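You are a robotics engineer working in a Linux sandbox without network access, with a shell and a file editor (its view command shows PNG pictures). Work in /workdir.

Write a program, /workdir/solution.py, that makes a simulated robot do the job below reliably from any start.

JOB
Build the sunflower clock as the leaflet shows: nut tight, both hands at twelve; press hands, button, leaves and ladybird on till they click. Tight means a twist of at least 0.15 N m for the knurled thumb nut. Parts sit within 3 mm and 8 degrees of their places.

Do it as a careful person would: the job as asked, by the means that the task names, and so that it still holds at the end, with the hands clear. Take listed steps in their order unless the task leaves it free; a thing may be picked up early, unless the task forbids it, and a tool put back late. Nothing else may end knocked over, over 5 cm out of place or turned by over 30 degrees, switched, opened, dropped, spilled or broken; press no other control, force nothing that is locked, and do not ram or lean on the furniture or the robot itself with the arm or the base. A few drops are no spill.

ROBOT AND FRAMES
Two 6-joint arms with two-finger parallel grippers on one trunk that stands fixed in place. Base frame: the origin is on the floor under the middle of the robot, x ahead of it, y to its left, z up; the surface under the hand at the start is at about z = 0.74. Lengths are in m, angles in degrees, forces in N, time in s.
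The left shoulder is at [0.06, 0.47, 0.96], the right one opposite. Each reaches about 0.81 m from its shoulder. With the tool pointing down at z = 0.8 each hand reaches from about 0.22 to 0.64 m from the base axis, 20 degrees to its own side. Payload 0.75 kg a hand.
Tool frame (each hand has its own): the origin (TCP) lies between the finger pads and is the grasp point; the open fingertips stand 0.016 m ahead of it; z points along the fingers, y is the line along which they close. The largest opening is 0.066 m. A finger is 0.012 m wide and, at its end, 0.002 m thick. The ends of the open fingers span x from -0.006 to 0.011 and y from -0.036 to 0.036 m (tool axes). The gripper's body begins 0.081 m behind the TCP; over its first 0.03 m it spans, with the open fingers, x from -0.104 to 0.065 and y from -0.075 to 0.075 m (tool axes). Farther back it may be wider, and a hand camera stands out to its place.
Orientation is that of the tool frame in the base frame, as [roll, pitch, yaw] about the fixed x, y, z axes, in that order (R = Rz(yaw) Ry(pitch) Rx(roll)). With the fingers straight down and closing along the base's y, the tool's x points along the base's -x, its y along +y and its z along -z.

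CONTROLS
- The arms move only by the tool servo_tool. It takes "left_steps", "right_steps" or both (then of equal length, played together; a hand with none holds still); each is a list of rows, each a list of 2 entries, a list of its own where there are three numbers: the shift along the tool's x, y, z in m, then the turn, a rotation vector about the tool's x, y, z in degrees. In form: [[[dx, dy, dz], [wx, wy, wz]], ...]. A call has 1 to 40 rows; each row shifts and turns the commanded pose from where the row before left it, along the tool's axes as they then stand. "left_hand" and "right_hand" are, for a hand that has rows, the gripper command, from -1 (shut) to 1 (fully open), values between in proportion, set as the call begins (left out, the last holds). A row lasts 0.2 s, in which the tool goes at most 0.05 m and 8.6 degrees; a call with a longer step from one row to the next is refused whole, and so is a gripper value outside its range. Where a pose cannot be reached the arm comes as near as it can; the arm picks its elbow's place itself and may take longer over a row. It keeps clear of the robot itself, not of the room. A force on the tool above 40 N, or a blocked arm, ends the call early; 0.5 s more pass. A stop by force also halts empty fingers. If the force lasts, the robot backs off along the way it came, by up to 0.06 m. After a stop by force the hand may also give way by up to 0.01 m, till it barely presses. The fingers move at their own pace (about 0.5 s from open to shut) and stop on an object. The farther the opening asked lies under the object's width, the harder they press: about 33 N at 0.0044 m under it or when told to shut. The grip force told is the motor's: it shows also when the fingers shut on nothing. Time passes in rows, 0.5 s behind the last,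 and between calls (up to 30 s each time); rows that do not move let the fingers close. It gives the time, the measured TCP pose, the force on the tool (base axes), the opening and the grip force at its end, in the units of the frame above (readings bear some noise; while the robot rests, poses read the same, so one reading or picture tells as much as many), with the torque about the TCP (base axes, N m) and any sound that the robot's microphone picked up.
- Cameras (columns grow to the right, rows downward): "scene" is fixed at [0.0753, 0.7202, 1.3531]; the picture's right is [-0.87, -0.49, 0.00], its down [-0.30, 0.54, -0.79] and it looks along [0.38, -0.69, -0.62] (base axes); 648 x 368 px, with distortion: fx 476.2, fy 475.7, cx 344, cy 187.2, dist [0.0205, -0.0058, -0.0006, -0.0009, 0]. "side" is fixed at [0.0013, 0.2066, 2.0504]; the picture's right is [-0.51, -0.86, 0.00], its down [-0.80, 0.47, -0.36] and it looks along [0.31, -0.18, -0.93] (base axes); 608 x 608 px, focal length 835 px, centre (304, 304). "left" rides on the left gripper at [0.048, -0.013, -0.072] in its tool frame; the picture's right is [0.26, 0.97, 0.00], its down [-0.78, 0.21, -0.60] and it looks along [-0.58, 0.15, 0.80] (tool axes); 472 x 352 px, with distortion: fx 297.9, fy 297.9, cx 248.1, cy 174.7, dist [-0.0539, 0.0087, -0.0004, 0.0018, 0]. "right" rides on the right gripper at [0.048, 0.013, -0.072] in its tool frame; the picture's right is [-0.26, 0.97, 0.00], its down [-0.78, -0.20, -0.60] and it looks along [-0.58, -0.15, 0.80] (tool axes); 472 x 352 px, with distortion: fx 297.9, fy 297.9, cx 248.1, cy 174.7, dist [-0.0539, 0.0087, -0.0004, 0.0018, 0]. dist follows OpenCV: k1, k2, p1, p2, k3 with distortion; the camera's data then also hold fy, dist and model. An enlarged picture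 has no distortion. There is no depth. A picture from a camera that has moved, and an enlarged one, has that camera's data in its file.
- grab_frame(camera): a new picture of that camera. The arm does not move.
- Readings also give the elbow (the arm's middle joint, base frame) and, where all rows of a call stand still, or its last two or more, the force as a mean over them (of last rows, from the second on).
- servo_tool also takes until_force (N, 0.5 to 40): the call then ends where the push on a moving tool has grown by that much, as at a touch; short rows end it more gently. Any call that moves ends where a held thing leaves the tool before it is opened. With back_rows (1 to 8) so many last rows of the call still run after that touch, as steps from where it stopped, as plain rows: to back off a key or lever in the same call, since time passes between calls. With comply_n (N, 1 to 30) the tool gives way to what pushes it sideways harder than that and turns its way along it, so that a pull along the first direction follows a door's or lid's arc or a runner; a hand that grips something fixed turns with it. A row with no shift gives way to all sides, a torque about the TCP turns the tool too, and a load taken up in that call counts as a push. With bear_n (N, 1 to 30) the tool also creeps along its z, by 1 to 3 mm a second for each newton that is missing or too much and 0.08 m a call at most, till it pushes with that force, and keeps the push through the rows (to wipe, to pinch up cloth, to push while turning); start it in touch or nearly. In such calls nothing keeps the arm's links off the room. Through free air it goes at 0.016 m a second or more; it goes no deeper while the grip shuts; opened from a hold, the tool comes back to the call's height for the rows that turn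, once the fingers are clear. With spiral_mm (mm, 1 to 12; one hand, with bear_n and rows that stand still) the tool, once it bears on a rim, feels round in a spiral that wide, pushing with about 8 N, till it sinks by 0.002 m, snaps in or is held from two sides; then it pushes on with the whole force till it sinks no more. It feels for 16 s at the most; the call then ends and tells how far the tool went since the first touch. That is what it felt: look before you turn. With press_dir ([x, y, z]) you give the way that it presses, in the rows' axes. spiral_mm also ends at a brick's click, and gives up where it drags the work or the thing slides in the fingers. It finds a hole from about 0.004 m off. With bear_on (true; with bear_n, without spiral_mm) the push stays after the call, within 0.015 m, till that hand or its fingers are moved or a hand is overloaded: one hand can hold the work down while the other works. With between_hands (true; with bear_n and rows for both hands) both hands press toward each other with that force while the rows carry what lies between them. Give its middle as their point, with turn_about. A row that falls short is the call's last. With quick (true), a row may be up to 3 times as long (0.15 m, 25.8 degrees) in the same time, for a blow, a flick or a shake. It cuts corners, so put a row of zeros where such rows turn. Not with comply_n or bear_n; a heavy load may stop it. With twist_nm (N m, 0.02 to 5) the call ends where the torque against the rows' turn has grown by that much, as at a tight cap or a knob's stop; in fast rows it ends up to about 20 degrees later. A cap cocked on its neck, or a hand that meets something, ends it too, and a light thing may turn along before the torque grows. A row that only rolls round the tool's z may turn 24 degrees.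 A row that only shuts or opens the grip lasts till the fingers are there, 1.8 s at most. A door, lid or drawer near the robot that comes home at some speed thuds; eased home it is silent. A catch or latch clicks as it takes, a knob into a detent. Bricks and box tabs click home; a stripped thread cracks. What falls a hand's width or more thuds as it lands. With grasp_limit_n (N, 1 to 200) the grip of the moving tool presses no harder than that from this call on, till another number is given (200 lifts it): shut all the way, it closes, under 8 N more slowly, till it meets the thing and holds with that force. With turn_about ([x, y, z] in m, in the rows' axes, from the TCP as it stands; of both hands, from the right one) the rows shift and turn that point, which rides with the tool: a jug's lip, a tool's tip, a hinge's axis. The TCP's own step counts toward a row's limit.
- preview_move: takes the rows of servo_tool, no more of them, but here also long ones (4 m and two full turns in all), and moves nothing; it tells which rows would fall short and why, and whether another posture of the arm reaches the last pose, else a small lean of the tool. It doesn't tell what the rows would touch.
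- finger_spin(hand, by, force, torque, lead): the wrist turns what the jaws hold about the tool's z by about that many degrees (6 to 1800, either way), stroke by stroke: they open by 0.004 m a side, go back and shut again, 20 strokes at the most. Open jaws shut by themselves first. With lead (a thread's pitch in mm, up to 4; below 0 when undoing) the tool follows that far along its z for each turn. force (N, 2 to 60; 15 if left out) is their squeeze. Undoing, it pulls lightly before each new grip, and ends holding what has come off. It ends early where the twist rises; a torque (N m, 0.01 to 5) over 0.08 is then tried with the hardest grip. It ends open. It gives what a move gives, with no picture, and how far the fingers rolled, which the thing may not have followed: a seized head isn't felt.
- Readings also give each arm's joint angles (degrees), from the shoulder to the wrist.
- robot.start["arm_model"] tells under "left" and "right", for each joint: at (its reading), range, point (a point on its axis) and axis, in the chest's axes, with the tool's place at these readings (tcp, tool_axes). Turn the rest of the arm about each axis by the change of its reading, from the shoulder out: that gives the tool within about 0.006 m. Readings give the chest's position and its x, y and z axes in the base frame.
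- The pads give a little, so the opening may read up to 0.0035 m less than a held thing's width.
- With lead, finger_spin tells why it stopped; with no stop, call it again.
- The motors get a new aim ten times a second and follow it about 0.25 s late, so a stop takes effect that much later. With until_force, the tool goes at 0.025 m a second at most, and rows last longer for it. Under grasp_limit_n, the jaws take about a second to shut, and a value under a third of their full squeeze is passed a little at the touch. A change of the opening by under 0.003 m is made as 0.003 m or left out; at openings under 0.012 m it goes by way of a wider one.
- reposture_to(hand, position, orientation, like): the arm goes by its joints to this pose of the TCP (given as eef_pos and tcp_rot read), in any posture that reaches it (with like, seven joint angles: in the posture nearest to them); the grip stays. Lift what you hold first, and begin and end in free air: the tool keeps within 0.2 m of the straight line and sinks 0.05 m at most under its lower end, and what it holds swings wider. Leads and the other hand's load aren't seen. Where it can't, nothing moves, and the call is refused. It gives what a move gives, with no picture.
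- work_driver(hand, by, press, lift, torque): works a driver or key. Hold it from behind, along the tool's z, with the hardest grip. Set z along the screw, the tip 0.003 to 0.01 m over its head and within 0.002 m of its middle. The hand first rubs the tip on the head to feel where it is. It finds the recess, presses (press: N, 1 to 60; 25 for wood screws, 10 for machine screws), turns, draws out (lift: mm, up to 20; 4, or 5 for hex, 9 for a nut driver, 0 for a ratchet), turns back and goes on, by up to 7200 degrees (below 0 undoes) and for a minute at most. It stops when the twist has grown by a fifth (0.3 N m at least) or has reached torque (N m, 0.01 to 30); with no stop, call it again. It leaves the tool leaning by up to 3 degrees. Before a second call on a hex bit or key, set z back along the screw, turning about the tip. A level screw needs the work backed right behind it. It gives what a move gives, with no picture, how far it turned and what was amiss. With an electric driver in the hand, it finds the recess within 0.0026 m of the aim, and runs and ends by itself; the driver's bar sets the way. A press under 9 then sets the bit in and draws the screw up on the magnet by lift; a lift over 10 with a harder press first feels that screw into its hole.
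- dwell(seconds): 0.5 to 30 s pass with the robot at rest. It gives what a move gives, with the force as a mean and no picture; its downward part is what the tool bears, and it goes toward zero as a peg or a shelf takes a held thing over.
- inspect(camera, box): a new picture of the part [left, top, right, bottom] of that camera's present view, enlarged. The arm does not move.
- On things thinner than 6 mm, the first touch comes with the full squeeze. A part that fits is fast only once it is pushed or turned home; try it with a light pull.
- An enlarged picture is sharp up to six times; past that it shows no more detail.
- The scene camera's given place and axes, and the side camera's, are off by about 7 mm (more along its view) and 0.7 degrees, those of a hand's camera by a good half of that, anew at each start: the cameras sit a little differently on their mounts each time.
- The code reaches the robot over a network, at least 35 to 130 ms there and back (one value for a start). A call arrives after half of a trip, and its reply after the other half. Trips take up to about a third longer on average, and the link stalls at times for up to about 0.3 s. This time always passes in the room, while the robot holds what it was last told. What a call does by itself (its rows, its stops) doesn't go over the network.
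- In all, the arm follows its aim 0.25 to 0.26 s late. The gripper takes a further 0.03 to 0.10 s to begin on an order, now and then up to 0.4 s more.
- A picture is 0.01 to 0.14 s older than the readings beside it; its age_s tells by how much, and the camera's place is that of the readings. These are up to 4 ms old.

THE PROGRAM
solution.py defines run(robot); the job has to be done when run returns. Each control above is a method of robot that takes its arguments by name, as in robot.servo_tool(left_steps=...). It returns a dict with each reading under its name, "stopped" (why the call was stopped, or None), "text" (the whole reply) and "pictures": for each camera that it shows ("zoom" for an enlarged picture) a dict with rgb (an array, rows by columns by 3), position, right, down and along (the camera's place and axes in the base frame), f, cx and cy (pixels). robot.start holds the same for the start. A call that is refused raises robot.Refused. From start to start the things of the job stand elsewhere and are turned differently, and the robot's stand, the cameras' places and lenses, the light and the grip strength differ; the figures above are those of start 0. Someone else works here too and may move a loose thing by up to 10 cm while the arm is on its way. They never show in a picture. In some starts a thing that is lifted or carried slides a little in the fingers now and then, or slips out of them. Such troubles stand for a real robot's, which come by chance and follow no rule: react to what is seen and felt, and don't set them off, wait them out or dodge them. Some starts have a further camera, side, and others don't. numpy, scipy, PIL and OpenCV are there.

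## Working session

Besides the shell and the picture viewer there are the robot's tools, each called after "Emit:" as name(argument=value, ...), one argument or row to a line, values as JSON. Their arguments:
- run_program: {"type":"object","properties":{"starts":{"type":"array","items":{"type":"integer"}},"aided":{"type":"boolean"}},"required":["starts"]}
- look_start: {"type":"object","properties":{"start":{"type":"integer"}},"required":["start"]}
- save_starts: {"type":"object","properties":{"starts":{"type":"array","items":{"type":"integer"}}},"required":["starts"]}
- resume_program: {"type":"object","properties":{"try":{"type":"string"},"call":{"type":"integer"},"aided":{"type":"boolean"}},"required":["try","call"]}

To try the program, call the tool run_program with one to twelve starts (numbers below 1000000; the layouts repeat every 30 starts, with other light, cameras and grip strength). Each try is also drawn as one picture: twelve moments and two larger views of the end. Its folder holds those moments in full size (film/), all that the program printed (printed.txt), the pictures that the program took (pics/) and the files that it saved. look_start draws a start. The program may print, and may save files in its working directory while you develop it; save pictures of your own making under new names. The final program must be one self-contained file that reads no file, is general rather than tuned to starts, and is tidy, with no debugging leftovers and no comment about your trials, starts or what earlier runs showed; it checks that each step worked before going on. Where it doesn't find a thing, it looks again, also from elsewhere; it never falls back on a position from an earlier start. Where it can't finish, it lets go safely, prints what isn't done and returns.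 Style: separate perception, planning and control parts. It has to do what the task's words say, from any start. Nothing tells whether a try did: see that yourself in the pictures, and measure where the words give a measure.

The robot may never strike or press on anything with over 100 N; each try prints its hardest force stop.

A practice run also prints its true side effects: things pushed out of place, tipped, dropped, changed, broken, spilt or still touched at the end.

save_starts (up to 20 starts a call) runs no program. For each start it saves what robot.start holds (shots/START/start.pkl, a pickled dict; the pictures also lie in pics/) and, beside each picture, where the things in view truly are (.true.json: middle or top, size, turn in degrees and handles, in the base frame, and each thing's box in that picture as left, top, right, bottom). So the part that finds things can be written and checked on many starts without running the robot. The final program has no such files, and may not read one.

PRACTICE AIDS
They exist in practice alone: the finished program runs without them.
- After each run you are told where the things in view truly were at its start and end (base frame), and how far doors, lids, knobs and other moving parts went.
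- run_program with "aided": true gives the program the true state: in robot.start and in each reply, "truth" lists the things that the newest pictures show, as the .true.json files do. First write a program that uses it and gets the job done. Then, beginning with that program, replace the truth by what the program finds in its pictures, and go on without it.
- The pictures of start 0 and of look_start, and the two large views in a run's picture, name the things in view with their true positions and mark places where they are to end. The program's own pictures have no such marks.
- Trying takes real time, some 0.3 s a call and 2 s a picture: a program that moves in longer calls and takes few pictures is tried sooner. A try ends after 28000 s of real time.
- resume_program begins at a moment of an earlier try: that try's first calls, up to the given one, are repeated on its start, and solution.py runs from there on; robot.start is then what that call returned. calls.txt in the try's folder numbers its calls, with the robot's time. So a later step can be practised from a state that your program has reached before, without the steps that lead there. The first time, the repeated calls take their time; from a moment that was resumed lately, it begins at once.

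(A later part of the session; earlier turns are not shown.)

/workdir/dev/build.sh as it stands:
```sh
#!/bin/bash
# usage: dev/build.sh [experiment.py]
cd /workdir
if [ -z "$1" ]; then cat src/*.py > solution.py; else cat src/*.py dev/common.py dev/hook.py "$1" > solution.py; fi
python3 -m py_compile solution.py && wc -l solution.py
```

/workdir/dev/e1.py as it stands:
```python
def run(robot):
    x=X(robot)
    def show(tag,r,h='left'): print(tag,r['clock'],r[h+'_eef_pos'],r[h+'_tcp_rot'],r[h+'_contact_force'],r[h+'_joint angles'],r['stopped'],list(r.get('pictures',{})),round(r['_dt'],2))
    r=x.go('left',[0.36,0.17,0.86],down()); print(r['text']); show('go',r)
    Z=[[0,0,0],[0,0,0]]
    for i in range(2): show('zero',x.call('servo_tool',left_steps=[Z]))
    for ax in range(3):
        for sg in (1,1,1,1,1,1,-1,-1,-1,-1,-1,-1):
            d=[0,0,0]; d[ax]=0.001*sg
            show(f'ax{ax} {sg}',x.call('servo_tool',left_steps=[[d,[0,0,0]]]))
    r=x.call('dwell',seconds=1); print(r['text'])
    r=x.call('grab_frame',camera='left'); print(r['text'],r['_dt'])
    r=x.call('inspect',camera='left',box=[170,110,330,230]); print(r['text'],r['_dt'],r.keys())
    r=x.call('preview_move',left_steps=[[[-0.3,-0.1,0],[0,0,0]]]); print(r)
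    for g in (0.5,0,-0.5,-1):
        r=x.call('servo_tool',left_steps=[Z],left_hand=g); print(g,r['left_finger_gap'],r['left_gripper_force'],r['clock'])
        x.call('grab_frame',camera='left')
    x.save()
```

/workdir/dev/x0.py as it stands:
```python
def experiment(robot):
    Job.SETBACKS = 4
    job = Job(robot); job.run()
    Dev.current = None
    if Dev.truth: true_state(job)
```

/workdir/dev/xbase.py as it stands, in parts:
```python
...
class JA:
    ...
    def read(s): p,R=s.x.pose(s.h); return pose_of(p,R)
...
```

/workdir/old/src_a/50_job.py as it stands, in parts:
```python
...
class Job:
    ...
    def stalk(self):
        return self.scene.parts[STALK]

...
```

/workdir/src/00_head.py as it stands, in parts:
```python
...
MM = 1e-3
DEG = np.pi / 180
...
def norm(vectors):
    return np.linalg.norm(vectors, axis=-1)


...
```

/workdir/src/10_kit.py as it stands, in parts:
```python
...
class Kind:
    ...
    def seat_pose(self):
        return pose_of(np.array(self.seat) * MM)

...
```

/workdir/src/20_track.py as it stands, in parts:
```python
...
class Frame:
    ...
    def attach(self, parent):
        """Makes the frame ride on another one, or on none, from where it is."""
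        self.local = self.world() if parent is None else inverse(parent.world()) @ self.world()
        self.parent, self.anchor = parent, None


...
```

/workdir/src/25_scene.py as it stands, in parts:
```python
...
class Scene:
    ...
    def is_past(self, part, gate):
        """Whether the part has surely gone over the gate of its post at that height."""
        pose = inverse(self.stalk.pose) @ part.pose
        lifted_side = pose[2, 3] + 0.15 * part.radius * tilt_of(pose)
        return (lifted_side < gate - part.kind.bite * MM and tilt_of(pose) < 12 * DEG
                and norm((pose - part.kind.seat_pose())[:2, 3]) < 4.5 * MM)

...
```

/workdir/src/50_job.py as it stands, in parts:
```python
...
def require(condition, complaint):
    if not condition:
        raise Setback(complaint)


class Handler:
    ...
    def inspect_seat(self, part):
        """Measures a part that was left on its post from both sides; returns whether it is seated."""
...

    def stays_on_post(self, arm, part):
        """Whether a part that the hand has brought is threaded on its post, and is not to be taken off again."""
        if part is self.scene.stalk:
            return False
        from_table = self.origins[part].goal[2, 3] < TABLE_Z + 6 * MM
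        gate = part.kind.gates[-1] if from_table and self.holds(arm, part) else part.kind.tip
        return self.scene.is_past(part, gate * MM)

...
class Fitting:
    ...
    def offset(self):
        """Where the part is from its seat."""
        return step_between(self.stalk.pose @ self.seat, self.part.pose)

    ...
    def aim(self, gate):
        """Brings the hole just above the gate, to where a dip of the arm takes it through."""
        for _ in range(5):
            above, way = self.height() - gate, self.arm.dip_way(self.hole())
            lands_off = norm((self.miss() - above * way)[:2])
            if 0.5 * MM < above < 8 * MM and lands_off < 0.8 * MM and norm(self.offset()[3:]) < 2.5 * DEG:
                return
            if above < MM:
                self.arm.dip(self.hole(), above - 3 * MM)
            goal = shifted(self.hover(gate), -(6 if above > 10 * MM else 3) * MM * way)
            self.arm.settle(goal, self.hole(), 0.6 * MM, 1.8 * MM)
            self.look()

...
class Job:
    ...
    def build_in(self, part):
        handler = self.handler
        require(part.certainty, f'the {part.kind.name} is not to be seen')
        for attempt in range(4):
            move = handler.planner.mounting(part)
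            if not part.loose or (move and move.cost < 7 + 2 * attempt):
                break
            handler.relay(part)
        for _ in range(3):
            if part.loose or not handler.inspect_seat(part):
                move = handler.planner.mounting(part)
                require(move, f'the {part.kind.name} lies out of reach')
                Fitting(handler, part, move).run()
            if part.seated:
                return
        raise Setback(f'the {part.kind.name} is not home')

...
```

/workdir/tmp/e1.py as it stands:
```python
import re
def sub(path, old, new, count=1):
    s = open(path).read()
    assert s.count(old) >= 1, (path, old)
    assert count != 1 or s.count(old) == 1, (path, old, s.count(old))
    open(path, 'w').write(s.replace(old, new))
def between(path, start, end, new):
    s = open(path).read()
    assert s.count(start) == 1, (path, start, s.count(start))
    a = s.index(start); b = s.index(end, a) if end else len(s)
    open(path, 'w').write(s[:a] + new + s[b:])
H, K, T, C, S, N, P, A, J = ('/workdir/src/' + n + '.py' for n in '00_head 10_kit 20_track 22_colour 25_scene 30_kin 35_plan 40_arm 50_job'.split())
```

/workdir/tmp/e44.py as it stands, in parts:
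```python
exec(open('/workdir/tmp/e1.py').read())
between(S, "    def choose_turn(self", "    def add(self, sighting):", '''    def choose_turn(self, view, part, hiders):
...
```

```bash
cd /workdir; cat src/20_track.py
```

```text
# =============================================================================
# Perception: fitting shapes to the edges in pictures
# =============================================================================

class Frame:
    """A pose relative to a parent frame. An anchor is a pose that the frame is known to stay near."""

    def __init__(self, local, parent=None):
        self.local, self.parent, self.anchor = local, parent, None

    def world(self):
        return self.local if self.parent is None else self.parent.world() @ self.local

    def chain(self):
        return [self] + (self.parent.chain() if self.parent else [])

    def attach(self, parent):
        """Makes the frame ride on another one, or on none, from where it is."""
        self.local = self.world() if parent is None else inverse(parent.world()) @ self.world()
        self.parent, self.anchor = parent, None


class Body:
    """Solids that ride on a frame."""

    def __init__(self, solids, frame):
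        self.solids, self.frame = solids, frame
        self.hull = np.vstack([solid.hull_points() for solid in solids])
        self.middle = (self.hull.min(0) + self.hull.max(0)) / 2
        self.radius = norm(self.hull - self.middle).max()

    def world_hull(self):
        return apply(self.frame.world(), self.hull)

    def hides(self, points, eye):
        """Which of the world points the body hides from the eye."""
        to_body = inverse(self.frame.world())
        points, eye = apply(to_body, points), apply(to_body, eye)
        near = np.flatnonzero(norm(np.cross(unit(points - eye), self.middle - eye)) < self.radius)
        result = np.zeros(len(points), bool)
        if len(near):
            result[near] = np.any([solid.hides(points[near], eye) for solid in self.solids], axis=0)
        return result


def balance(normals):
    """Weights, summing to one, under which edges of a rare direction count as much as those of a common one."""
    weights = (normals @ np.linalg.inv(normals.T @ normals + 15 * np.eye(2)) * normals).sum(1)
    return weights / max(weights.sum(), 1e-9)


def hidden(points, eye, bodies):
    return np.any([body.hides(points, eye) for body in bodies], axis=0)


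class View:
    """An enlarged picture, which has no distortion, and the frame of the camera that took it."""

    def __init__(self, picture, frame):
        self.rgb = np.asarray(picture['rgb'])
        self.image = cv2.GaussianBlur(self.rgb.astype(np.float32), (0, 0), 0.7)
        self.focal = float(picture['f'])
        self.centre = np.array([picture['cx'], picture['cy']], float) - 0.5
        self.size = np.array(self.rgb.shape[1::-1])
        self.frame = frame
        self.fields = {}

    def eye(self):
        return self.frame.world()[:3, 3]

    def project(self, points):
        local = apply(inverse(self.frame.world()), points)
        return self.centre + self.focal * local[..., :2] / np.maximum(local[..., 2:], 1e-3)

    def inside(self, pixels, margin=0):
        return ((pixels >= margin) & (pixels <= self.size - 1 - margin)).all(-1)

    def scale_at(self, point):
        """Pixels per metre."""
        return self.focal / max(norm(point - self.eye()), 0.03)

    def sample(self, pixels):
        pixels = np.ascontiguousarray(pixels, np.float32)
        return cv2.remap(self.image, pixels[..., 0], pixels[..., 1], cv2.INTER_LINEAR, borderMode=cv2.BORDER_REPLICATE)

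    def edge_fields(self, shrink, border):
        """For eight directions, how clearly each pixel of the shrunk picture lies on an edge across that direction."""
        if (shrink, border) not in self.fields:
            image = cv2.resize(self.image, None, fx=1 / shrink, fy=1 / shrink, interpolation=cv2.INTER_AREA)
            image = cv2.GaussianBlur(image, (0, 0), 0.8)
            dx, dy = (cv2.Sobel(image, cv2.CV_32F, a, 1 - a, scale=1 / 8) for a in (1, 0))
            xx, xy, yy = (dx * dx).sum(2), (dx * dy).sum(2), (dy * dy).sum(2)
            fields = []
            for angle in np.arange(8) * np.pi / 8:
                across = np.cos(angle) ** 2 * xx + np.sin(2 * angle) * xy + np.sin(angle) ** 2 * yy
                field = across / (xx + yy + 1) * np.sqrt(np.maximum(across, 0) / (xx + yy + 150))
                fields.append(np.pad(np.float32(field), border))
            self.fields[shrink, border] = fields
        return self.fields[shrink, border]

    def best_place(self, pixels, normals, reach, zoom, spin):
        """The points as they lie best on edges, when shifted by up to reach pixels, zoomed and spun by up to that much."""
        shrink = max(1.5, round(reach / 18, 1))
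        span = int(np.ceil(reach / shrink))
        fields = self.edge_fields(shrink, 2 * span)
        every = max(1, len(pixels) // 120)
        angles, weights = np.arctan2(normals[::every, 1], normals[::every, 0]), balance(normals)[::every]
        bins = np.round(angles / np.pi * len(fields)).astype(int) % len(fields)
        middle = pixels.mean(0)
        spokes = (pixels - middle) @ [1, 1j]
        pitch = 2.5 * shrink / np.abs(spokes).max()
        grid = np.arange(-span, span + 1) / span
        nearness = 1 - 0.1 * (grid[:, None] ** 2 + grid ** 2)
        trials = []
        for a, b in itertools.product(*(np.linspace(-1, 1, 2 * n + 1) if n else [0] for n in
                                        (min(round(zoom / pitch), 5), min(round(spin / pitch), 5)))):
            moved = spokes * np.exp(a * zoom + 1j * b * spin)
            moved = middle + np.c_[moved.real, moved.imag]
            cells = np.round((moved[::every] + 0.5) / shrink - 0.5).astype(int) + span
            cells = np.clip(cells, 0, np.array(fields[0].shape[::-1]) - 2 * span - 1)
            windows = np.array([fields[k][y:y + 2 * span + 1, x:x + 2 * span + 1] for k, (x, y) in zip(bins, cells)])
            total = nearness * np.tensordot(np.float32(weights), windows, 1)
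            y, x = np.unravel_index(total.argmax(), total.shape)
            trials.append((total.max() * (1 - 0.05 * (a * a + b * b)), moved + (np.array([x, y]) - span) * shrink))
        return max(trials, key=lambda trial: trial[0])[1]


class Outline:
    """The edge points of one body that one view shows, and where the picture has them."""
    SPACING = 4.0
    MIN_CONTRAST = 3.5

    def __init__(self, view, body, hiders):
        self.view, self.body = view, body
        pose, eye = body.frame.world(), view.eye()
        self.scale = view.scale_at(apply(pose, body.middle))
        spacing = max(self.SPACING / self.scale, 0.3 * MM)
        edges = [solid.edges(apply(inverse(pose), eye), spacing) for solid in body.solids]
        points, tangents = (np.vstack(e) for e in zip(*edges))
        world = apply(pose, points)
        self.kept = np.flatnonzero(view.inside(view.project(world), 3))
        self.kept = self.kept[~hidden(world[self.kept], eye, hiders)]
        self.points, self.tangents = points[self.kept], tangents[self.kept]
        self.targets = self.normals = self.found = None

    def projected(self):
        pose = self.body.frame.world()
        pixels = self.view.project(apply(pose, self.points))
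        ways = unit(self.view.project(apply(pose, self.points + 1e-4 * self.tangents)) - pixels)
        return pixels, ways[:, ::-1] * [1, -1]

    def search(self, reach):
        """Looks along each normal, so many pixels far, for the nearest clear edge that runs the right way."""
        pixels, self.normals = self.projected()
        offsets = np.arange(-np.ceil(reach) - 2, np.ceil(reach) + 2.1, 0.5)
        lines = pixels[:, None] + offsets[None, :, None] * self.normals[:, None]
        sideways = 1.2 * (self.normals[:, ::-1] * [1, -1])[:, None]
        left, middle, right = (self.view.sample(lines + k * sideways) for k in (-1, 0, 1))
        profile = (left + middle + right) / 3
        across = norm(profile[:, 4:] - profile[:, :-4]) / 2
        lengthwise = norm(right - left)[:, 2:-2] / 2.4
        offsets = offsets[2:-2]
        before, peak, after = across[:, :-2], across[:, 1:-1], across[:, 2:]
        good = (peak >= before) & (peak > after) & (peak > self.MIN_CONTRAST) & (lengthwise[:, 1:-1] < 0.6 * peak + 1)
        merit = good * np.sqrt(np.minimum(peak, 30)) * np.exp(-(offsets[1:-1] / reach) ** 2)
        rows, best = np.arange(len(pixels)), merit.argmax(1)
        before, peak, after = before[rows, best], peak[rows, best], after[rows, best]
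        offset = offsets[1:-1][best] + 0.25 * (before - after) / np.minimum(before - 2 * peak + after, -1e-6)
        self.found = merit[rows, best] > 0
        self.targets = pixels + np.where(self.found, offset, 0)[:, None] * self.normals

    def residuals(self):
        pixels = self.view.project(apply(self.body.frame.world(), self.points))
        return ((self.targets - pixels) * self.normals).sum(1)

    def jacobians(self, free):
        """For each free frame, how far a step of it moves the points along their normals, in pixels."""
        camera = self.view.frame.world()
        world = apply(self.body.frame.world(), self.points)
        local = apply(inverse(camera), world)
        depth = local[:, 2:]
        pull = np.c_[self.normals, -(self.normals * local[:, :2]).sum(1, keepdims=True) / depth]
        pull = pull * self.view.focal / depth @ camera[:3, :3].T
        on_body, on_camera = self.body.frame.chain(), self.view.frame.chain()
        for frame in on_body + on_camera:
            sign = (frame in on_body) - (frame in on_camera)
            if sign and frame in free:
                pose = frame.world()
                yield frame, sign * np.c_[pull @ pose[:3, :3], np.cross(world - pose[:3, 3], pull) @ pose[:3, :3]]

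    def noise(self):
        """How far off, in pixels, a rightly matched point may lie."""
        return np.hypot(0.5, 0.05 * MM * self.scale)

    def matches(self):
        return self.found & (np.abs(self.residuals()) < 2 * self.noise())


class Fit:
    """Moves free frames until the edges of the tracked bodies lie on those in the views.

    The bodies come in groups that keep together. Each free frame has a slack: how far it may be from its anchor, or
    else from where it was, in mm and degrees along its own axes.
    """

    def __init__(self, views, groups, hiders, slack):
        self.views, self.groups, self.hiders = views, groups, hiders
        self.before = {frame: frame.local for frame in slack}
        self.priors = {frame: frame.local if frame.anchor is None else frame.anchor for frame in slack}
        self.slots = {frame: slice(6 * k, 6 * k + 6) for k, frame in enumerate(slack)}
        self.stiffness = np.concatenate([np.repeat([MM, DEG], 3) * slack[frame] for frame in slack]) ** -2.0
        self.outlines = []

    def visible(self, views, bodies):
        outlines = [Outline(view, body, self.hiders) for view in views for body in bodies]
        return [outline for outline in outlines if len(outline.points) >= 6]

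    def catch(self, reach, spin=4 * DEG):
        """Brings each group within a few pixels of where the views show it, from that far off."""
        caught, farthest = [], 0
        for view, group in itertools.product(self.views, self.groups):
            outlines = self.visible([view], group)
            if sum(len(outline.points) for outline in outlines) < 20:
                continue
            pixels, normals = (np.vstack(values) for values in zip(*(outline.projected() for outline in outlines)))
            reach_pixels = reach * outlines[0].scale
            targets = view.best_place(pixels, normals, reach_pixels, reach_pixels / view.focal, spin)
            farthest = max(farthest, norm(targets - pixels).max())
            for outline in outlines:
                count = len(outline.points)
                outline.normals, outline.found = outline.projected()[1], np.ones(count, bool)
                outline.targets, targets = targets[:count], targets[count:]
            caught += outlines
        for softness in np.geomspace(farthest + 3, 3, 5):
            self.step(caught, softness)
        return self

    def refine(self, reaches=(10, 6, 3, 2)):
        """Searches for the edges, so many pixels far in each round, and closes in on them."""
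        for reach in reaches:
            self.outlines = self.visible(self.views, sum(self.groups, []))
            for outline in self.outlines:
                outline.search(max(reach, 3 * outline.noise()))
            for softness in (reach / 2, reach / 3, reach / 4):
                self.step(self.outlines, softness)
        return self

    def solve(self, reach, spin=4 * DEG, starts=()):
        """Tries from where things are expected and from the starts, then from farther off, till every view bears
        every group out. A start gives other poses to some frames. The best try stays.
        """
        tries = []
        for begins, far, enough in ((({}, *starts), 0, 0.62), (({},), reach, 0.5), (({},), 2 * reach, 0)):
            for begin in begins:
                self.place({**self.before, **begin})
                if far:
                    self.catch(far, spin)
                shares = self.refine((9, 6, 3, 2)).shares() or [0]
                merit = (np.mean(shares) + min(shares)) / 2 - 0.02 * bool(tries)
                tries.append((merit, min(shares), {frame: frame.local for frame in self.before}, self.outlines))
            _, worst, poses, self.outlines = max(tries, key=lambda attempt: attempt[0])
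            if worst >= enough:
                break
        self.place(poses)
        return self

    def step(self, outlines, softness):
        """One robust Gauss-Newton step."""
        normal = np.diag(self.stiffness)
        gradient = -self.stiffness * np.concatenate([step_between(p, frame.local) for frame, p in self.priors.items()])
        for outline in outlines:
            residuals = outline.residuals()
            spread = max(outline.noise(), softness)
            weights = outline.found / (1 + (residuals / (1.5 * spread)) ** 2) ** 2 / (2 * min(spread, 3)) ** 2
            rows = np.zeros((len(residuals), len(gradient)))
            for frame, block in outline.jacobians(self.slots):
                rows[:, self.slots[frame]] = block
            normal += rows.T @ (rows * weights[:, None])
            gradient += rows.T @ (weights * residuals)
        step = np.linalg.solve(normal, gradient)
        for frame, slot in self.slots.items():
            frame.local = nudge(frame.local, step[slot])

    def support(self, group, view):
        """The share of the group's edge points that the view bears out, and their number."""
        outlines = [outline for outline in self.outlines if outline.body in group and outline.view is view]
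        if not outlines:
            return 0.0, 0
        matches = np.concatenate([outline.matches() for outline in outlines])
        return matches @ balance(np.vstack([outline.normals for outline in outlines])), len(matches)

    def shares(self):
        supports = [self.support(group, view) for view, group in itertools.product(self.views, self.groups)]
        return [share for share, count in supports if count >= 30]

    def agreement(self, group):
        """How well the views bear the group out; little where they hardly show it."""
        shares, counts = np.array([self.support(group, view) for view in self.views]).T
        weights = np.minimum(counts, 100)
        return shares @ weights / max(weights.sum(), 20)

    def keep(self, least=0.5):
        """Whether the pictures bear out every group; if not, the frames go back to where they were."""
        kept = (all(self.agreement(group) >= least for group in self.groups)
                and all(share >= 0.6 * least for share in self.shares()))
        if not kept:
            self.place(self.before)
        return kept

    @staticmethod
    def place(poses):
        for frame, pose in poses.items():
            frame.local = pose
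```

```bash
cd /workdir; cp -r src old/src_e; python3 - <<'E'
exec(open('/workdir/tmp/e1.py').read())
sub(J, """            if 0.5 * MM < above < 8 * MM and lands_off < 0.8 * MM and norm(self.offset()[3:]) < 2.5 * DEG:
                return
""", """            on_target = 0.5 * MM < above < 8 * MM and lands_off < 0.8 * MM and norm(self.offset()[3:]) < 2.5 * DEG
            if on_target or self.scene.is_past(self.part, gate):
                return
""")
sub(J, """        require(part.certainty, f'the {part.kind.name} is not to be seen')
        for attempt""", """        if not part.certainty:
            handler.seek_on_post(part)
        for attempt""")
sub(J, """    def stays_on_post(self, arm, part):""", """    def seek_on_post(self, part):
        \"\"\"Looks for a part that is nowhere on the table, as it may have dropped onto its post.\"\"\"
        part.frame.attach(self.scene.stalk.frame)
        part.frame.local, part.certainty = part.kind.seat_pose(), 0.5
        self.inspect_seat(part)

    def stays_on_post(self, arm, part):""")
E
dev/build.sh dev/x0.py
```

```text
2487 solution.py
```

Emit:
run_program(
  starts=[28,29,30,31,32,33,35,37,38,39,53,54],
  aided=true,
)

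```text
start 28: the program ran to its end; ended at 1856 s after 1637 calls; force stops 0; side effects: none; picture: runs/033_start28/film.png
truly, at the start (base frame, m): clock stalk middle [0.544, -0.006, 0.787], turned 84.0 degrees; large petal ring middle [0.595, 0.173, 0.745], turned -92.0 degrees; numbered petal ring middle [0.611, -0.168, 0.745], turned -96.0 degrees; seed disc middle [0.453, 0.173, 0.746], turned -86.0 degrees; knurled thumb nut middle [0.362, -0.028, 0.745], turned -73.0 degrees; short hour hand middle [0.429, -0.135, 0.745], turned -51.0 degrees; long minute hand middle [0.479, -0.209, 0.745], turned 141.0 degrees; centre button middle [0.323, 0.079, 0.747], turned 58.0 degrees; leaf pair middle [0.392, 0.348, 0.746], turned 142.0 degrees; foam ladybird middle [0.345, 0.198, 0.749], turned 20.0 degrees; spire middle [0.382, 0.435, 0.758], turned -90.0 degrees
truly, at the end (base frame, m): clock stalk middle [0.336, 0.045, 0.787], turned -167.0 degrees; large petal ring middle [0.35, -0.012, 0.767], turned -166.0 degrees; numbered petal ring middle [0.35, -0.012, 0.778], turned -167.0 degrees; seed disc middle [0.35, -0.012, 0.79], turned -177.0 degrees; knurled thumb nut middle [0.35, -0.011, 0.801], turned -61.0 degrees; short hour hand middle [0.353, -0.027, 0.814], turned -168.0 degrees; long minute hand middle [0.356, -0.038, 0.824], turned -167.0 degrees; centre button middle [0.35, -0.011, 0.836], turned -23.0 degrees; leaf pair middle [0.324, 0.098, 0.768], turned -167.0 degrees; foam ladybird middle [0.317, 0.129, 0.771], turned -147.0 degrees; spire middle [0.382, 0.435, 0.758], turned -90.0 degrees; onion dome middle [0.432, 0.505, 0.77], turned -90.0 degrees; lotus petal middle [0.558, -0.599, 0.788], turned -90.0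 degrees; lotus petal middle [0.558, -0.675, 0.788], turned -90.0 degrees; pavilion roof middle [0.582, 0.495, 0.763], turned -86.0 degrees; lotus petal middle [0.558, -0.751, 0.788], turned -90.0 degrees
Setback: a move has ended early.
Setback: a move has ended early.
The clock is built.
calls 1637 real 2404 cpu 196

start 29: the program ran to its end; ended at 1593 s after 1270 calls; force stops 0; side effects: none; picture: runs/033_start29/film.png
truly, at the start (base frame, m): clock stalk middle [0.503, 0.134, 0.787], turned 90.0 degrees; large petal ring middle [0.563, 0.313, 0.745], turned -24.0 degrees; numbered petal ring middle [0.569, -0.114, 0.745], turned 44.0 degrees; seed disc middle [0.332, 0.016, 0.746], turned -3.0 degrees; knurled thumb nut middle [0.467, 0.042, 0.745], turned -116.0 degrees; short hour hand middle [0.403, -0.081, 0.745], turned 13.0 degrees; long minute hand middle [0.387, -0.158, 0.745], turned 72.0 degrees; centre button middle [0.423, 0.216, 0.747], turned 63.0 degrees; leaf pair middle [0.376, 0.368, 0.746], turned -137.0 degrees; foam ladybird middle [0.319, 0.127, 0.749], turned -63.0 degrees; spire middle [0.332, 0.485, 0.758], turned -90.0 degrees; onion dome middle [0.382, 0.555, 0.77], turned -90.0 degrees
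truly, at the end (base frame, m): clock stalk middle [0.338, 0.061, 0.787], turned -170.0 degrees; large petal ring middle [0.347, 0.005, 0.767], turned -170.0 degrees; numbered petal ring middle [0.348, 0.004, 0.778], turned -170.0 degrees; seed disc middle [0.348, 0.004, 0.79], turned 129.0 degrees; knurled thumb nut middle [0.348, 0.005, 0.801], turned -45.0 degrees; short hour hand middle [0.351, -0.011, 0.814], turned -169.0 degrees; long minute hand middle [0.353, -0.022, 0.824], turned -169.0 degrees; centre button middle [0.348, 0.005, 0.836], turned -2.0 degrees; leaf pair middle [0.328, 0.115, 0.768], turned 10.0 degrees; foam ladybird middle [0.322, 0.147, 0.771], turned 86.0 degrees; spire middle [0.332, 0.485, 0.758], turned -90.0 degrees; onion dome middle [0.382, 0.555, 0.77], turned -90.0 degrees; flower urn middle [0.337, 0.635, 0.776], turned -90.0 degrees; lotus petal middle [0.508, -0.549, 0.788], turned -90.0 degrees; lotus petal middle [0.508, -0.625, 0.788], turned -90.0 degrees; lotus petal middle [0.508, -0.701, 0.788], turned -90.0 degrees
Setback: the large petal ring is lost from sight.
The clock is built.
calls 1270 real 2165 cpu 162

start 30: the program ran to its end; ended at 1019 s after 1052 calls; force stops 0; side effects: none; picture: runs/033_start30/film.png
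truly, at the start (base frame, m): clock stalk middle [0.336, 0.065, 0.787], turned -93.0 degrees; large petal ring middle [0.523, 0.279, 0.745], turned -100.0 degrees; numbered petal ring middle [0.485, -0.177, 0.745], turned 172.0 degrees; seed disc middle [0.336, 0.168, 0.746], turned -102.0 degrees; knurled thumb nut middle [0.376, -0.042, 0.745], turned 170.0 degrees; short hour hand middle [0.286, -0.139, 0.745], turned 30.0 degrees; long minute hand middle [0.371, -0.207, 0.745], turned -9.0 degrees; centre button middle [0.248, -0.061, 0.747], turned 34.0 degrees; leaf pair middle [0.318, 0.29, 0.746], turned -66.0 degrees; foam ladybird middle [0.263, 0.183, 0.749], turned -142.0 degrees; spire middle [0.282, 0.435, 0.758], turned -90.0 degrees; onion dome middle [0.332, 0.505, 0.77], turned -90.0 degrees
truly, at the end (base frame, m): clock stalk middle [0.302, 0.047, 0.787], turned -167.0 degrees; large petal ring middle [0.315, -0.008, 0.767], turned -167.0 degrees; numbered petal ring middle [0.315, -0.008, 0.778], turned -168.0 degrees; seed disc middle [0.336, 0.168, 0.746], turned -102.0 degrees; knurled thumb nut middle [0.422, -0.086, 0.745], turned 163.0 degrees; short hour hand middle [0.286, -0.139, 0.745], turned 30.0 degrees; long minute hand middle [0.371, -0.207, 0.745], turned -9.0 degrees; centre button middle [0.337, -0.132, 0.747], turned 22.0 degrees; leaf pair middle [0.318, 0.29, 0.746], turned -66.0 degrees; foam ladybird middle [0.263, 0.183, 0.749], turned -142.0 degrees; onion dome middle [0.332, 0.505, 0.77], turned -90.0 degrees; spire middle [0.282, 0.435, 0.758], turned -90.0 degrees; lotus petal middle [0.458, -0.599, 0.788], turned -90.0 degrees; lotus petal middle [0.458, -0.675, 0.788], turned -90.0 degrees; pavilion roof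 middle [0.482, 0.495, 0.763], turned -86.0 degrees; lotus petal middle [0.458, -0.751, 0.788], turned -90.0 degrees
Setback: the numbered petal ring is lost from sight.
Setback: the stalk is not to be seen.
Setback: the stalk is not to be seen.
Setback: the stalk is not to be seen.
Not done: numbered petal ring, seed disc, thumb nut, hour hand, minute hand, button, leaves, ladybird.
calls 1052 real 1225 cpu 129

start 31: the program ran to its end; ended at 1352 s after 1119 calls; force stops 0; side effects: none; picture: runs/033_start31/film.png
truly, at the start (base frame, m): clock stalk middle [0.364, 0.037, 0.787], turned -89.0 degrees; large petal ring middle [0.531, 0.193, 0.745], turned 11.0 degrees; numbered petal ring middle [0.523, -0.135, 0.745], turned -86.0 degrees; seed disc middle [0.317, 0.285, 0.746], turned 89.0 degrees; knurled thumb nut middle [0.305, -0.044, 0.745], turned -68.0 degrees; short hour hand middle [0.413, -0.206, 0.745], turned -12.0 degrees; long minute hand middle [0.264, -0.144, 0.745], turned 138.0 degrees; centre button middle [0.245, 0.167, 0.747], turned 95.0 degrees; leaf pair middle [0.339, 0.171, 0.746], turned -87.0 degrees; foam ladybird middle [0.468, 0.318, 0.749], turned -104.0 degrees; spire middle [0.282, 0.435, 0.758], turned -90.0 degrees; leaflet middle [0.741, 0.003, 0.873], turned -89.0 degrees; onion dome middle [0.332, 0.505, 0.77], turned -90.0 degrees; pavilion roof middle [0.482, 0.495, 0.763], turned -86.0 degrees
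truly, at the end (base frame, m): clock stalk middle [0.3, 0.063, 0.787], turned -170.0 degrees; large petal ring middle [0.31, 0.006, 0.767], turned -171.0 degrees; numbered petal ring middle [0.31, 0.006, 0.778], turned -171.0 degrees; seed disc middle [0.31, 0.006, 0.79], turned -143.0 degrees; knurled thumb nut middle [0.31, 0.006, 0.801], turned -107.0 degrees; short hour hand middle [0.313, -0.01, 0.814], turned -170.0 degrees; long minute hand middle [0.315, -0.021, 0.824], turned -169.0 degrees; centre button middle [0.31, 0.006, 0.836], turned -120.0 degrees; leaf pair middle [0.291, 0.116, 0.768], turned 10.0 degrees; foam ladybird middle [0.285, 0.148, 0.771], turned 14.0 degrees; flower urn middle [0.287, 0.585, 0.776], turned -90.0 degrees; onion dome middle [0.332, 0.505, 0.77], turned -90.0 degrees; spire middle [0.282, 0.435, 0.758], turned -90.0 degrees; lotus petal middle [0.458, -0.599, 0.788], turned -90.0 degrees; lotus petal middle [0.458, -0.675, 0.788], turned -90.0 degrees; pavilion roof middle [0.482, 0.495, 0.763], turned -86.0 degrees
The clock is built.
calls 1119 real 1947 cpu 146

start 32: the program ran to its end; ended at 1488 s after 1146 calls; force stops 0; side effects: none; picture: runs/033_start32/film.png
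truly, at the start (base frame, m): clock stalk middle [0.455, 0.1, 0.787], turned -90.0 degrees; large petal ring middle [0.588, 0.319, 0.745], turned 87.0 degrees; numbered petal ring middle [0.614, -0.143, 0.745], turned 91.0 degrees; seed disc middle [0.492, -0.006, 0.746], turned 44.0 degrees; knurled thumb nut middle [0.606, 0.038, 0.745], turned -170.0 degrees; short hour hand middle [0.48, -0.112, 0.745], turned 25.0 degrees; long minute hand middle [0.354, -0.143, 0.745], turned 99.0 degrees; centre button middle [0.384, 0.214, 0.747], turned -25.0 degrees; leaf pair middle [0.41, 0.319, 0.746], turned -94.0 degrees; foam ladybird middle [0.332, 0.227, 0.749], turned -158.0 degrees; spire middle [0.382, 0.485, 0.758], turned -90.0 degrees; onion dome middle [0.432, 0.555, 0.77], turned -90.0 degrees; pavilion roof middle [0.582, 0.545, 0.763], turned -86.0 degrees; flower urn middle [0.387, 0.635, 0.776], turned -90.0 degrees
truly, at the end (base frame, m): clock stalk middle [0.332, 0.05, 0.787], turned -169.0 degrees; large petal ring middle [0.343, -0.006, 0.767], turned -169.0 degrees; numbered petal ring middle [0.343, -0.006, 0.778], turned -170.0 degrees; seed disc middle [0.343, -0.007, 0.79], turned 171.0 degrees; knurled thumb nut middle [0.342, -0.006, 0.801], turned -170.0 degrees; short hour hand middle [0.345, -0.022, 0.814], turned -170.0 degrees; long minute hand middle [0.348, -0.033, 0.824], turned -169.0 degrees; centre button middle [0.342, -0.006, 0.836], turned -121.0 degrees; leaf pair middle [0.322, 0.104, 0.768], turned 10.0 degrees; foam ladybird middle [0.316, 0.135, 0.771], turned 17.0 degrees; spire middle [0.382, 0.485, 0.758], turned -90.0 degrees; flower urn middle [0.387, 0.635, 0.776], turned -90.0 degrees; onion dome middle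 [0.432, 0.555, 0.77], turned -90.0 degrees; lotus petal middle [0.558, -0.549, 0.788], turned -90.0 degrees; lotus petal middle [0.558, -0.625, 0.788], turned -90.0 degrees; lotus petal middle [0.558, -0.701, 0.788], turned -90.0 degrees
The clock is built.
calls 1146 real 2063 cpu 157

start 33: the program ran to its end; ended at 1112 s after 1151 calls; force stops 0; side effects: none; picture: runs/033_start33/film.png
truly, at the start (base frame, m): clock stalk middle [0.373, 0.063, 0.787], turned -95.0 degrees; large petal ring middle [0.411, 0.26, 0.745], turned 81.0 degrees; numbered petal ring middle [0.491, -0.115, 0.745], turned 167.0 degrees; seed disc middle [0.554, 0.093, 0.746], turned 77.0 degrees; knurled thumb nut middle [0.347, -0.049, 0.745], turned -138.0 degrees; short hour hand middle [0.303, -0.127, 0.745], turned -10.0 degrees; long minute hand middle [0.291, -0.206, 0.745], turned 133.0 degrees; centre button middle [0.285, -0.028, 0.747], turned 41.0 degrees; leaf pair middle [0.238, 0.227, 0.746], turned -108.0 degrees; foam ladybird middle [0.302, 0.392, 0.749], turned 83.0 degrees; spire middle [0.282, 0.435, 0.758], turned -90.0 degrees
truly, at the end (base frame, m): clock stalk middle [0.306, 0.059, 0.787], turned -167.0 degrees; large petal ring middle [0.319, 0.002, 0.767], turned -166.0 degrees; numbered petal ring middle [0.325, 0.008, 0.787], turned -165.0 degrees; seed disc middle [0.554, 0.093, 0.746], turned 77.0 degrees; knurled thumb nut middle [0.37, -0.125, 0.745], turned -146.0 degrees; short hour hand middle [0.303, -0.127, 0.745], turned -10.0 degrees; long minute hand middle [0.291, -0.206, 0.745], turned 133.0 degrees; centre button middle [0.355, -0.171, 0.747], turned 23.0 degrees; leaf pair middle [0.238, 0.227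, 0.746], turned -108.0 degrees; foam ladybird middle [0.302, 0.392, 0.749], turned 83.0 degrees; flower urn middle [0.287, 0.585, 0.776], turned -90.0 degrees; onion dome middle [0.332, 0.505, 0.77], turned -90.0 degrees; spire middle [0.282, 0.435, 0.758], turned -90.0 degrees; lotus petal middle [0.458, -0.599, 0.788], turned -90.0 degrees; lotus petal middle [0.458, -0.675, 0.788], turned -90.0 degrees; pavilion roof middle [0.482, 0.495, 0.763], turned -86.0 degrees
Setback: the large petal ring has slid.
Setback: the numbered petal ring has slipped out.
Setback: the numbered petal ring is not on its post.
Setback: the stalk is not to be seen.
Not done: numbered petal ring, seed disc, thumb nut, hour hand, minute hand, button, leaves, ladybird.
calls 1151 real 1341 cpu 150

start 35: the program ran to its end; ended at 1408 s after 1195 calls; force stops 0; side effects: none; picture: runs/033_start35/film.png
truly, at the start (base frame, m): clock stalk middle [0.349, 0.015, 0.787], turned -89.0 degrees; large petal ring middle [0.476, 0.231, 0.745], turned -103.0 degrees; numbered petal ring middle [0.511, -0.219, 0.745], turned 65.0 degrees; seed disc middle [0.518, -0.037, 0.746], turned -109.0 degrees; knurled thumb nut middle [0.251, -0.077, 0.745], turned 17.0 degrees; short hour hand middle [0.273, -0.151, 0.745], turned -28.0 degrees; long minute hand middle [0.334, -0.251, 0.745], turned -166.0 degrees; centre button middle [0.341, -0.107, 0.747], turned 56.0 degrees; leaf pair middle [0.278, 0.272, 0.746], turned 56.0 degrees; foam ladybird middle [0.325, 0.128, 0.749], turned 11.0 degrees; spire middle [0.282, 0.385, 0.758], turned -90.0 degrees; onion dome middle [0.332, 0.455, 0.77], turned -90.0 degrees; pavilion roof middle [0.482, 0.445, 0.763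], turned -86.0 degrees; leaflet middle [0.752, 0.054, 0.873], turned -96.0 degrees
truly, at the end (base frame, m): clock stalk middle [0.312, 0.053, 0.787], turned -171.0 degrees; large petal ring middle [0.321, -0.004, 0.767], turned -171.0 degrees; numbered petal ring middle [0.321, -0.004, 0.778], turned -171.0 degrees; seed disc middle [0.321, -0.004, 0.79], turned -37.0 degrees; knurled thumb nut middle [0.321, -0.004, 0.801], turned -39.0 degrees; short hour hand middle [0.324, -0.02, 0.814], turned -171.0 degrees; long minute hand middle [0.326, -0.031, 0.824], turned -171.0 degrees; centre button middle [0.321, -0.004, 0.836], turned -37.0 degrees; leaf pair middle [0.304, 0.107, 0.768], turned 8.0 degrees; foam ladybird middle [0.299, 0.139, 0.771], turned -40.0 degrees; flower urn middle [0.287, 0.535, 0.776], turned -90.0 degrees; onion dome middle [0.332, 0.455, 0.77], turned -90.0 degrees; spire middle [0.282, 0.385, 0.758], turned -90.0 degrees; lotus petal middle [0.458, -0.649, 0.788], turned -90.0 degrees; pavilion roof middle [0.482, 0.445, 0.763], turned -86.0 degrees; pavilion floor middle [0.427, 0.67, 0.754], turned -90.0 degrees
The clock is built.
calls 1195 real 2015 cpu 141

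start 37: the program ran to its end; ended at 1775 s after 1431 calls; force stops 0; side effects: none; picture: runs/033_start37/film.png
truly, at the start (base frame, m): clock stalk middle [0.348, 0.106, 0.787], turned -170.0 degrees; large petal ring middle [0.56, 0.266, 0.745], turned -20.0 degrees; numbered petal ring middle [0.602, -0.112, 0.745], turned -90.0 degrees; seed disc middle [0.618, 0.087, 0.746], turned -34.0 degrees; knurled thumb nut middle [0.477, -0.05, 0.745], turned -68.0 degrees; short hour hand middle [0.344, -0.04, 0.745], turned -55.0 degrees; long minute hand middle [0.458, -0.203, 0.745], turned 39.0 degrees; centre button middle [0.405, -0.108, 0.747], turned -128.0 degrees; leaf pair middle [0.348, 0.343, 0.746], turned -4.0 degrees; foam ladybird middle [0.464, 0.059, 0.749], turned -110.0 degrees; spire middle [0.332, 0.435, 0.758], turned -90.0 degrees; onion dome middle [0.382, 0.505, 0.77], turned -90.0 degrees
truly, at the end (base frame, m): clock stalk middle [0.328, 0.051, 0.787], turned -168.0 degrees; large petal ring middle [0.34, -0.005, 0.767], turned -169.0 degrees; numbered petal ring middle [0.34, -0.005, 0.778], turned -169.0 degrees; seed disc middle [0.34, -0.006, 0.79], turned 64.0 degrees; knurled thumb nut middle [0.34, -0.005, 0.801], turned -28.0 degrees; short hour hand middle [0.343, -0.021, 0.814], turned -168.0 degrees; long minute hand middle [0.346, -0.032, 0.824], turned -167.0 degrees; centre button middle [0.34, -0.005, 0.836], turned 140.0 degrees; leaf pair middle [0.316, 0.104, 0.768], turned 12.0 degrees; foam ladybird middle [0.31, 0.135, 0.772], turned 119.0 degrees; flower urn middle [0.337, 0.585, 0.776], turned -90.0 degrees; onion dome middle [0.382, 0.505, 0.77], turned -90.0 degrees; spire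 middle [0.332, 0.435, 0.758], turned -90.0 degrees; lotus petal middle [0.508, -0.599, 0.788], turned -90.0 degrees; lotus petal middle [0.508, -0.675, 0.788], turned -90.0 degrees; pavilion roof middle [0.532, 0.495, 0.763], turned -86.0 degrees
Setback: a move has ended early.
Setback: the leaves has slid.
The clock is built.
calls 1431 real 2273 cpu 183

start 38: the program ran to its end; ended at 1637 s after 1385 calls; force stops 0; side effects: none; picture: runs/033_start38/film.png
truly, at the start (base frame, m): clock stalk middle [0.333, 0.072, 0.787], turned 96.0 degrees; large petal ring middle [0.53, 0.242, 0.745], turned -72.0 degrees; numbered petal ring middle [0.531, -0.153, 0.745], turned -174.0 degrees; seed disc middle [0.517, 0.086, 0.746], turned 32.0 degrees; knurled thumb nut middle [0.303, -0.045, 0.745], turned 1.0 degrees; short hour hand middle [0.352, -0.06, 0.745], turned -163.0 degrees; long minute hand middle [0.373, -0.17, 0.745], turned 132.0 degrees; centre button middle [0.614, 0.006, 0.747], turned 47.0 degrees; leaf pair middle [0.298, 0.291, 0.746], turned -29.0 degrees; foam ladybird middle [0.509, -0.027, 0.749], turned -62.0 degrees; spire middle [0.282, 0.435, 0.758], turned -90.0 degrees; pavilion roof middle [0.482, 0.495, 0.763], turned -86.0 degrees; onion dome middle [0.332, 0.505, 0.77], turned -90.0 degrees; flower urn middle [0.287, 0.585, 0.776], turned -90.0 degrees
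truly, at the end (base frame, m): clock stalk middle [0.309, 0.046, 0.787], turned -167.0 degrees; large petal ring middle [0.322, -0.01, 0.767], turned -167.0 degrees; numbered petal ring middle [0.322, -0.01, 0.778], turned -167.0 degrees; seed disc middle [0.321, -0.01, 0.79], turned -158.0 degrees; knurled thumb nut middle [0.322, -0.01, 0.801], turned 83.0 degrees; short hour hand middle [0.326, -0.025, 0.814], turned -166.0 degrees; long minute hand middle [0.329, -0.037, 0.824], turned -165.0 degrees; centre button middle [0.322, -0.01, 0.836], turned -97.0 degrees; leaf pair middle [0.297, 0.099, 0.768], turned 12.0 degrees; foam ladybird middle [0.29, 0.131, 0.771], turned -64.0 degrees; flower urn middle [0.287, 0.585, 0.776], turned -90.0 degrees; onion dome middle [0.332, 0.505, 0.77], turned -90.0 degrees; spire middle [0.282, 0.435, 0.758], turned -90.0 degrees; lotus petal middle [0.458, -0.599, 0.788], turned -90.0 degrees; lotus petal middle [0.458, -0.675, 0.788], turned -90.0 degrees; pavilion roof middle [0.482, 0.495, 0.763], turned -86.0 degrees
Setback: a move has ended early.
The clock is built.
calls 1385 real 2143 cpu 154

start 39: the program ran to its end; ended at 1572 s after 1221 calls; force stops 0; side effects: none; picture: runs/033_start39/film.png
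truly, at the start (base frame, m): clock stalk middle [0.359, 0.074, 0.787], turned -101.0 degrees; large petal ring middle [0.456, 0.265, 0.745], turned 57.0 degrees; numbered petal ring middle [0.409, -0.279, 0.745], turned -165.0 degrees; seed disc middle [0.436, -0.121, 0.746], turned -81.0 degrees; knurled thumb nut middle [0.427, -0.055, 0.745], turned -77.0 degrees; short hour hand middle [0.257, -0.043, 0.745], turned 167.0 degrees; long minute hand middle [0.254, -0.147, 0.745], turned -171.0 degrees; centre button middle [0.313, -0.042, 0.747], turned -95.0 degrees; leaf pair middle [0.262, 0.272, 0.746], turned 88.0 degrees; foam ladybird middle [0.527, 0.021, 0.749], turned -23.0 degrees
truly, at the end (base frame, m): clock stalk middle [0.299, 0.053, 0.787], turned -171.0 degrees; large petal ring middle [0.308, -0.003, 0.767], turned -170.0 degrees; numbered petal ring middle [0.308, -0.003, 0.778], turned -170.0 degrees; seed disc middle [0.308, -0.003, 0.79], turned -73.0 degrees; knurled thumb nut middle [0.308, -0.003, 0.801], turned -55.0 degrees; short hour hand middle [0.311, -0.019, 0.814], turned -171.0 degrees; long minute hand middle [0.312, -0.03, 0.824], turned -171.0 degrees; centre button middle [0.308, -0.003, 0.836], turned 5.0 degrees; leaf pair middle [0.29, 0.107, 0.768], turned 8.0 degrees; foam ladybird middle [0.285, 0.139, 0.771], turned -103.0 degrees; flower urn middle [0.287, 0.585, 0.776], turned -90.0 degrees; onion dome middle [0.332, 0.505, 0.77], turned -90.0 degrees; spire middle [0.282, 0.435, 0.758], turned -90.0 degrees; lotus petal middle [0.458, -0.599, 0.788], turned -90.0 degrees; lotus petal middle [0.458, -0.675, 0.788], turned -90.0 degrees; pavilion roof middle [0.482, 0.495, 0.763], turned -86.0 degrees
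The clock is built.
calls 1221 real 2134 cpu 138

start 53: the program ran to its end; ended at 1470 s after 1247 calls; force stops 0; side effects: none; picture: runs/033_start53/film.png
truly, at the start (base frame, m): clock stalk middle [0.421, 0.152, 0.787], turned 113.0 degrees; large petal ring middle [0.499, 0.343, 0.745], turned -11.0 degrees; numbered petal ring middle [0.539, -0.08, 0.745], turned 7.0 degrees; seed disc middle [0.246, 0.052, 0.746], turned -143.0 degrees; knurled thumb nut middle [0.404, -0.112, 0.745], turned 157.0 degrees; short hour hand middle [0.405, -0.002, 0.745], turned 162.0 degrees; long minute hand middle [0.334, -0.026, 0.745], turned 158.0 degrees; centre button middle [0.292, -0.138, 0.747], turned 60.0 degrees; leaf pair middle [0.27, 0.337, 0.746], turned 151.0 degrees; foam ladybird middle [0.379, 0.364, 0.749], turned 0.0 degrees; spire middle [0.282, 0.485, 0.758], turned -90.0 degrees; onion dome middle [0.332, 0.555, 0.77], turned -90.0 degrees
truly, at the end (base frame, m): clock stalk middle [0.279, 0.07, 0.787], turned -167.0 degrees; large petal ring middle [0.291, 0.014, 0.767], turned -168.0 degrees; numbered petal ring middle [0.291, 0.014, 0.778], turned -168.0 degrees; seed disc middle [0.291, 0.014, 0.79], turned -58.0 degrees; knurled thumb nut middle [0.291, 0.014, 0.801], turned -142.0 degrees; short hour hand middle [0.295, -0.002, 0.814], turned -168.0 degrees; long minute hand middle [0.297, -0.013, 0.824], turned -168.0 degrees; centre button middle [0.291, 0.014, 0.836], turned 147.0 degrees; leaf pair middle [0.266, 0.123, 0.768], turned 12.0 degrees; foam ladybird middle [0.259, 0.154, 0.771], turned 131.0 degrees; onion dome middle [0.332, 0.555, 0.77], turned -90.0 degrees; spire middle [0.282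, 0.485, 0.758], turned -90.0 degrees; flower urn middle [0.287, 0.635, 0.776], turned -90.0 degrees; lotus petal middle [0.458, -0.549, 0.788], turned -90.0 degrees; lotus petal middle [0.458, -0.625, 0.788], turned -90.0 degrees; pavilion roof middle [0.482, 0.545, 0.763], turned -86.0 degrees
The clock is built.
calls 1247 real 2054 cpu 141

start 54: the program ran to its end; ended at 1656 s after 1362 calls; force stops 0; side effects: none; picture: runs/033_start54/film.png
truly, at the start (base frame, m): clock stalk middle [0.455, 0.05, 0.787], turned -90.0 degrees; large petal ring middle [0.59, 0.306, 0.745], turned -173.0 degrees; numbered petal ring middle [0.629, -0.137, 0.745], turned 34.0 degrees; seed disc middle [0.42, 0.16, 0.746], turned 113.0 degrees; knurled thumb nut middle [0.413, -0.06, 0.745], turned -160.0 degrees; short hour hand middle [0.393, -0.151, 0.745], turned -105.0 degrees; long minute hand middle [0.375, -0.215, 0.745], turned 113.0 degrees; centre button middle [0.494, -0.043, 0.747], turned 9.0 degrees; leaf pair middle [0.407, 0.352, 0.746], turned 35.0 degrees; foam ladybird middle [0.659, 0.139, 0.749], turned 146.0 degrees; spire middle [0.382, 0.435, 0.758], turned -90.0 degrees
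truly, at the end (base frame, m): clock stalk middle [0.339, 0.054, 0.787], turned -170.0 degrees; large petal ring middle [0.348, -0.004, 0.767], turned -170.0 degrees; numbered petal ring middle [0.348, -0.004, 0.778], turned -170.0 degrees; seed disc middle [0.348, -0.003, 0.79], turned -11.0 degrees; knurled thumb nut middle [0.349, -0.003, 0.801], turned 40.0 degrees; short hour hand middle [0.351, -0.019, 0.814], turned -171.0 degrees; long minute hand middle [0.354, -0.03, 0.824], turned -169.0 degrees; centre button middle [0.349, -0.003, 0.836], turned -26.0 degrees; leaf pair middle [0.329, 0.107, 0.768], turned -170.0 degrees; foam ladybird middle [0.323, 0.139, 0.771], turned -146.0 degrees; flower urn middle [0.387, 0.585, 0.776], turned -90.0 degrees; spire middle [0.382, 0.435, 0.758], turned -90.0 degrees; onion dome middle [0.432, 0.505, 0.77], turned -90.0 degrees; lotus petal middle [0.558, -0.599, 0.788], turned -90.0 degrees; lotus petal middle [0.558, -0.675, 0.788], turned -90.0 degrees; pavilion roof middle [0.582, 0.495, 0.763], turned -86.0 degrees
Setback: the thumb nut is lost from sight.
The clock is built.
calls 1362 real 2210 cpu 172
```

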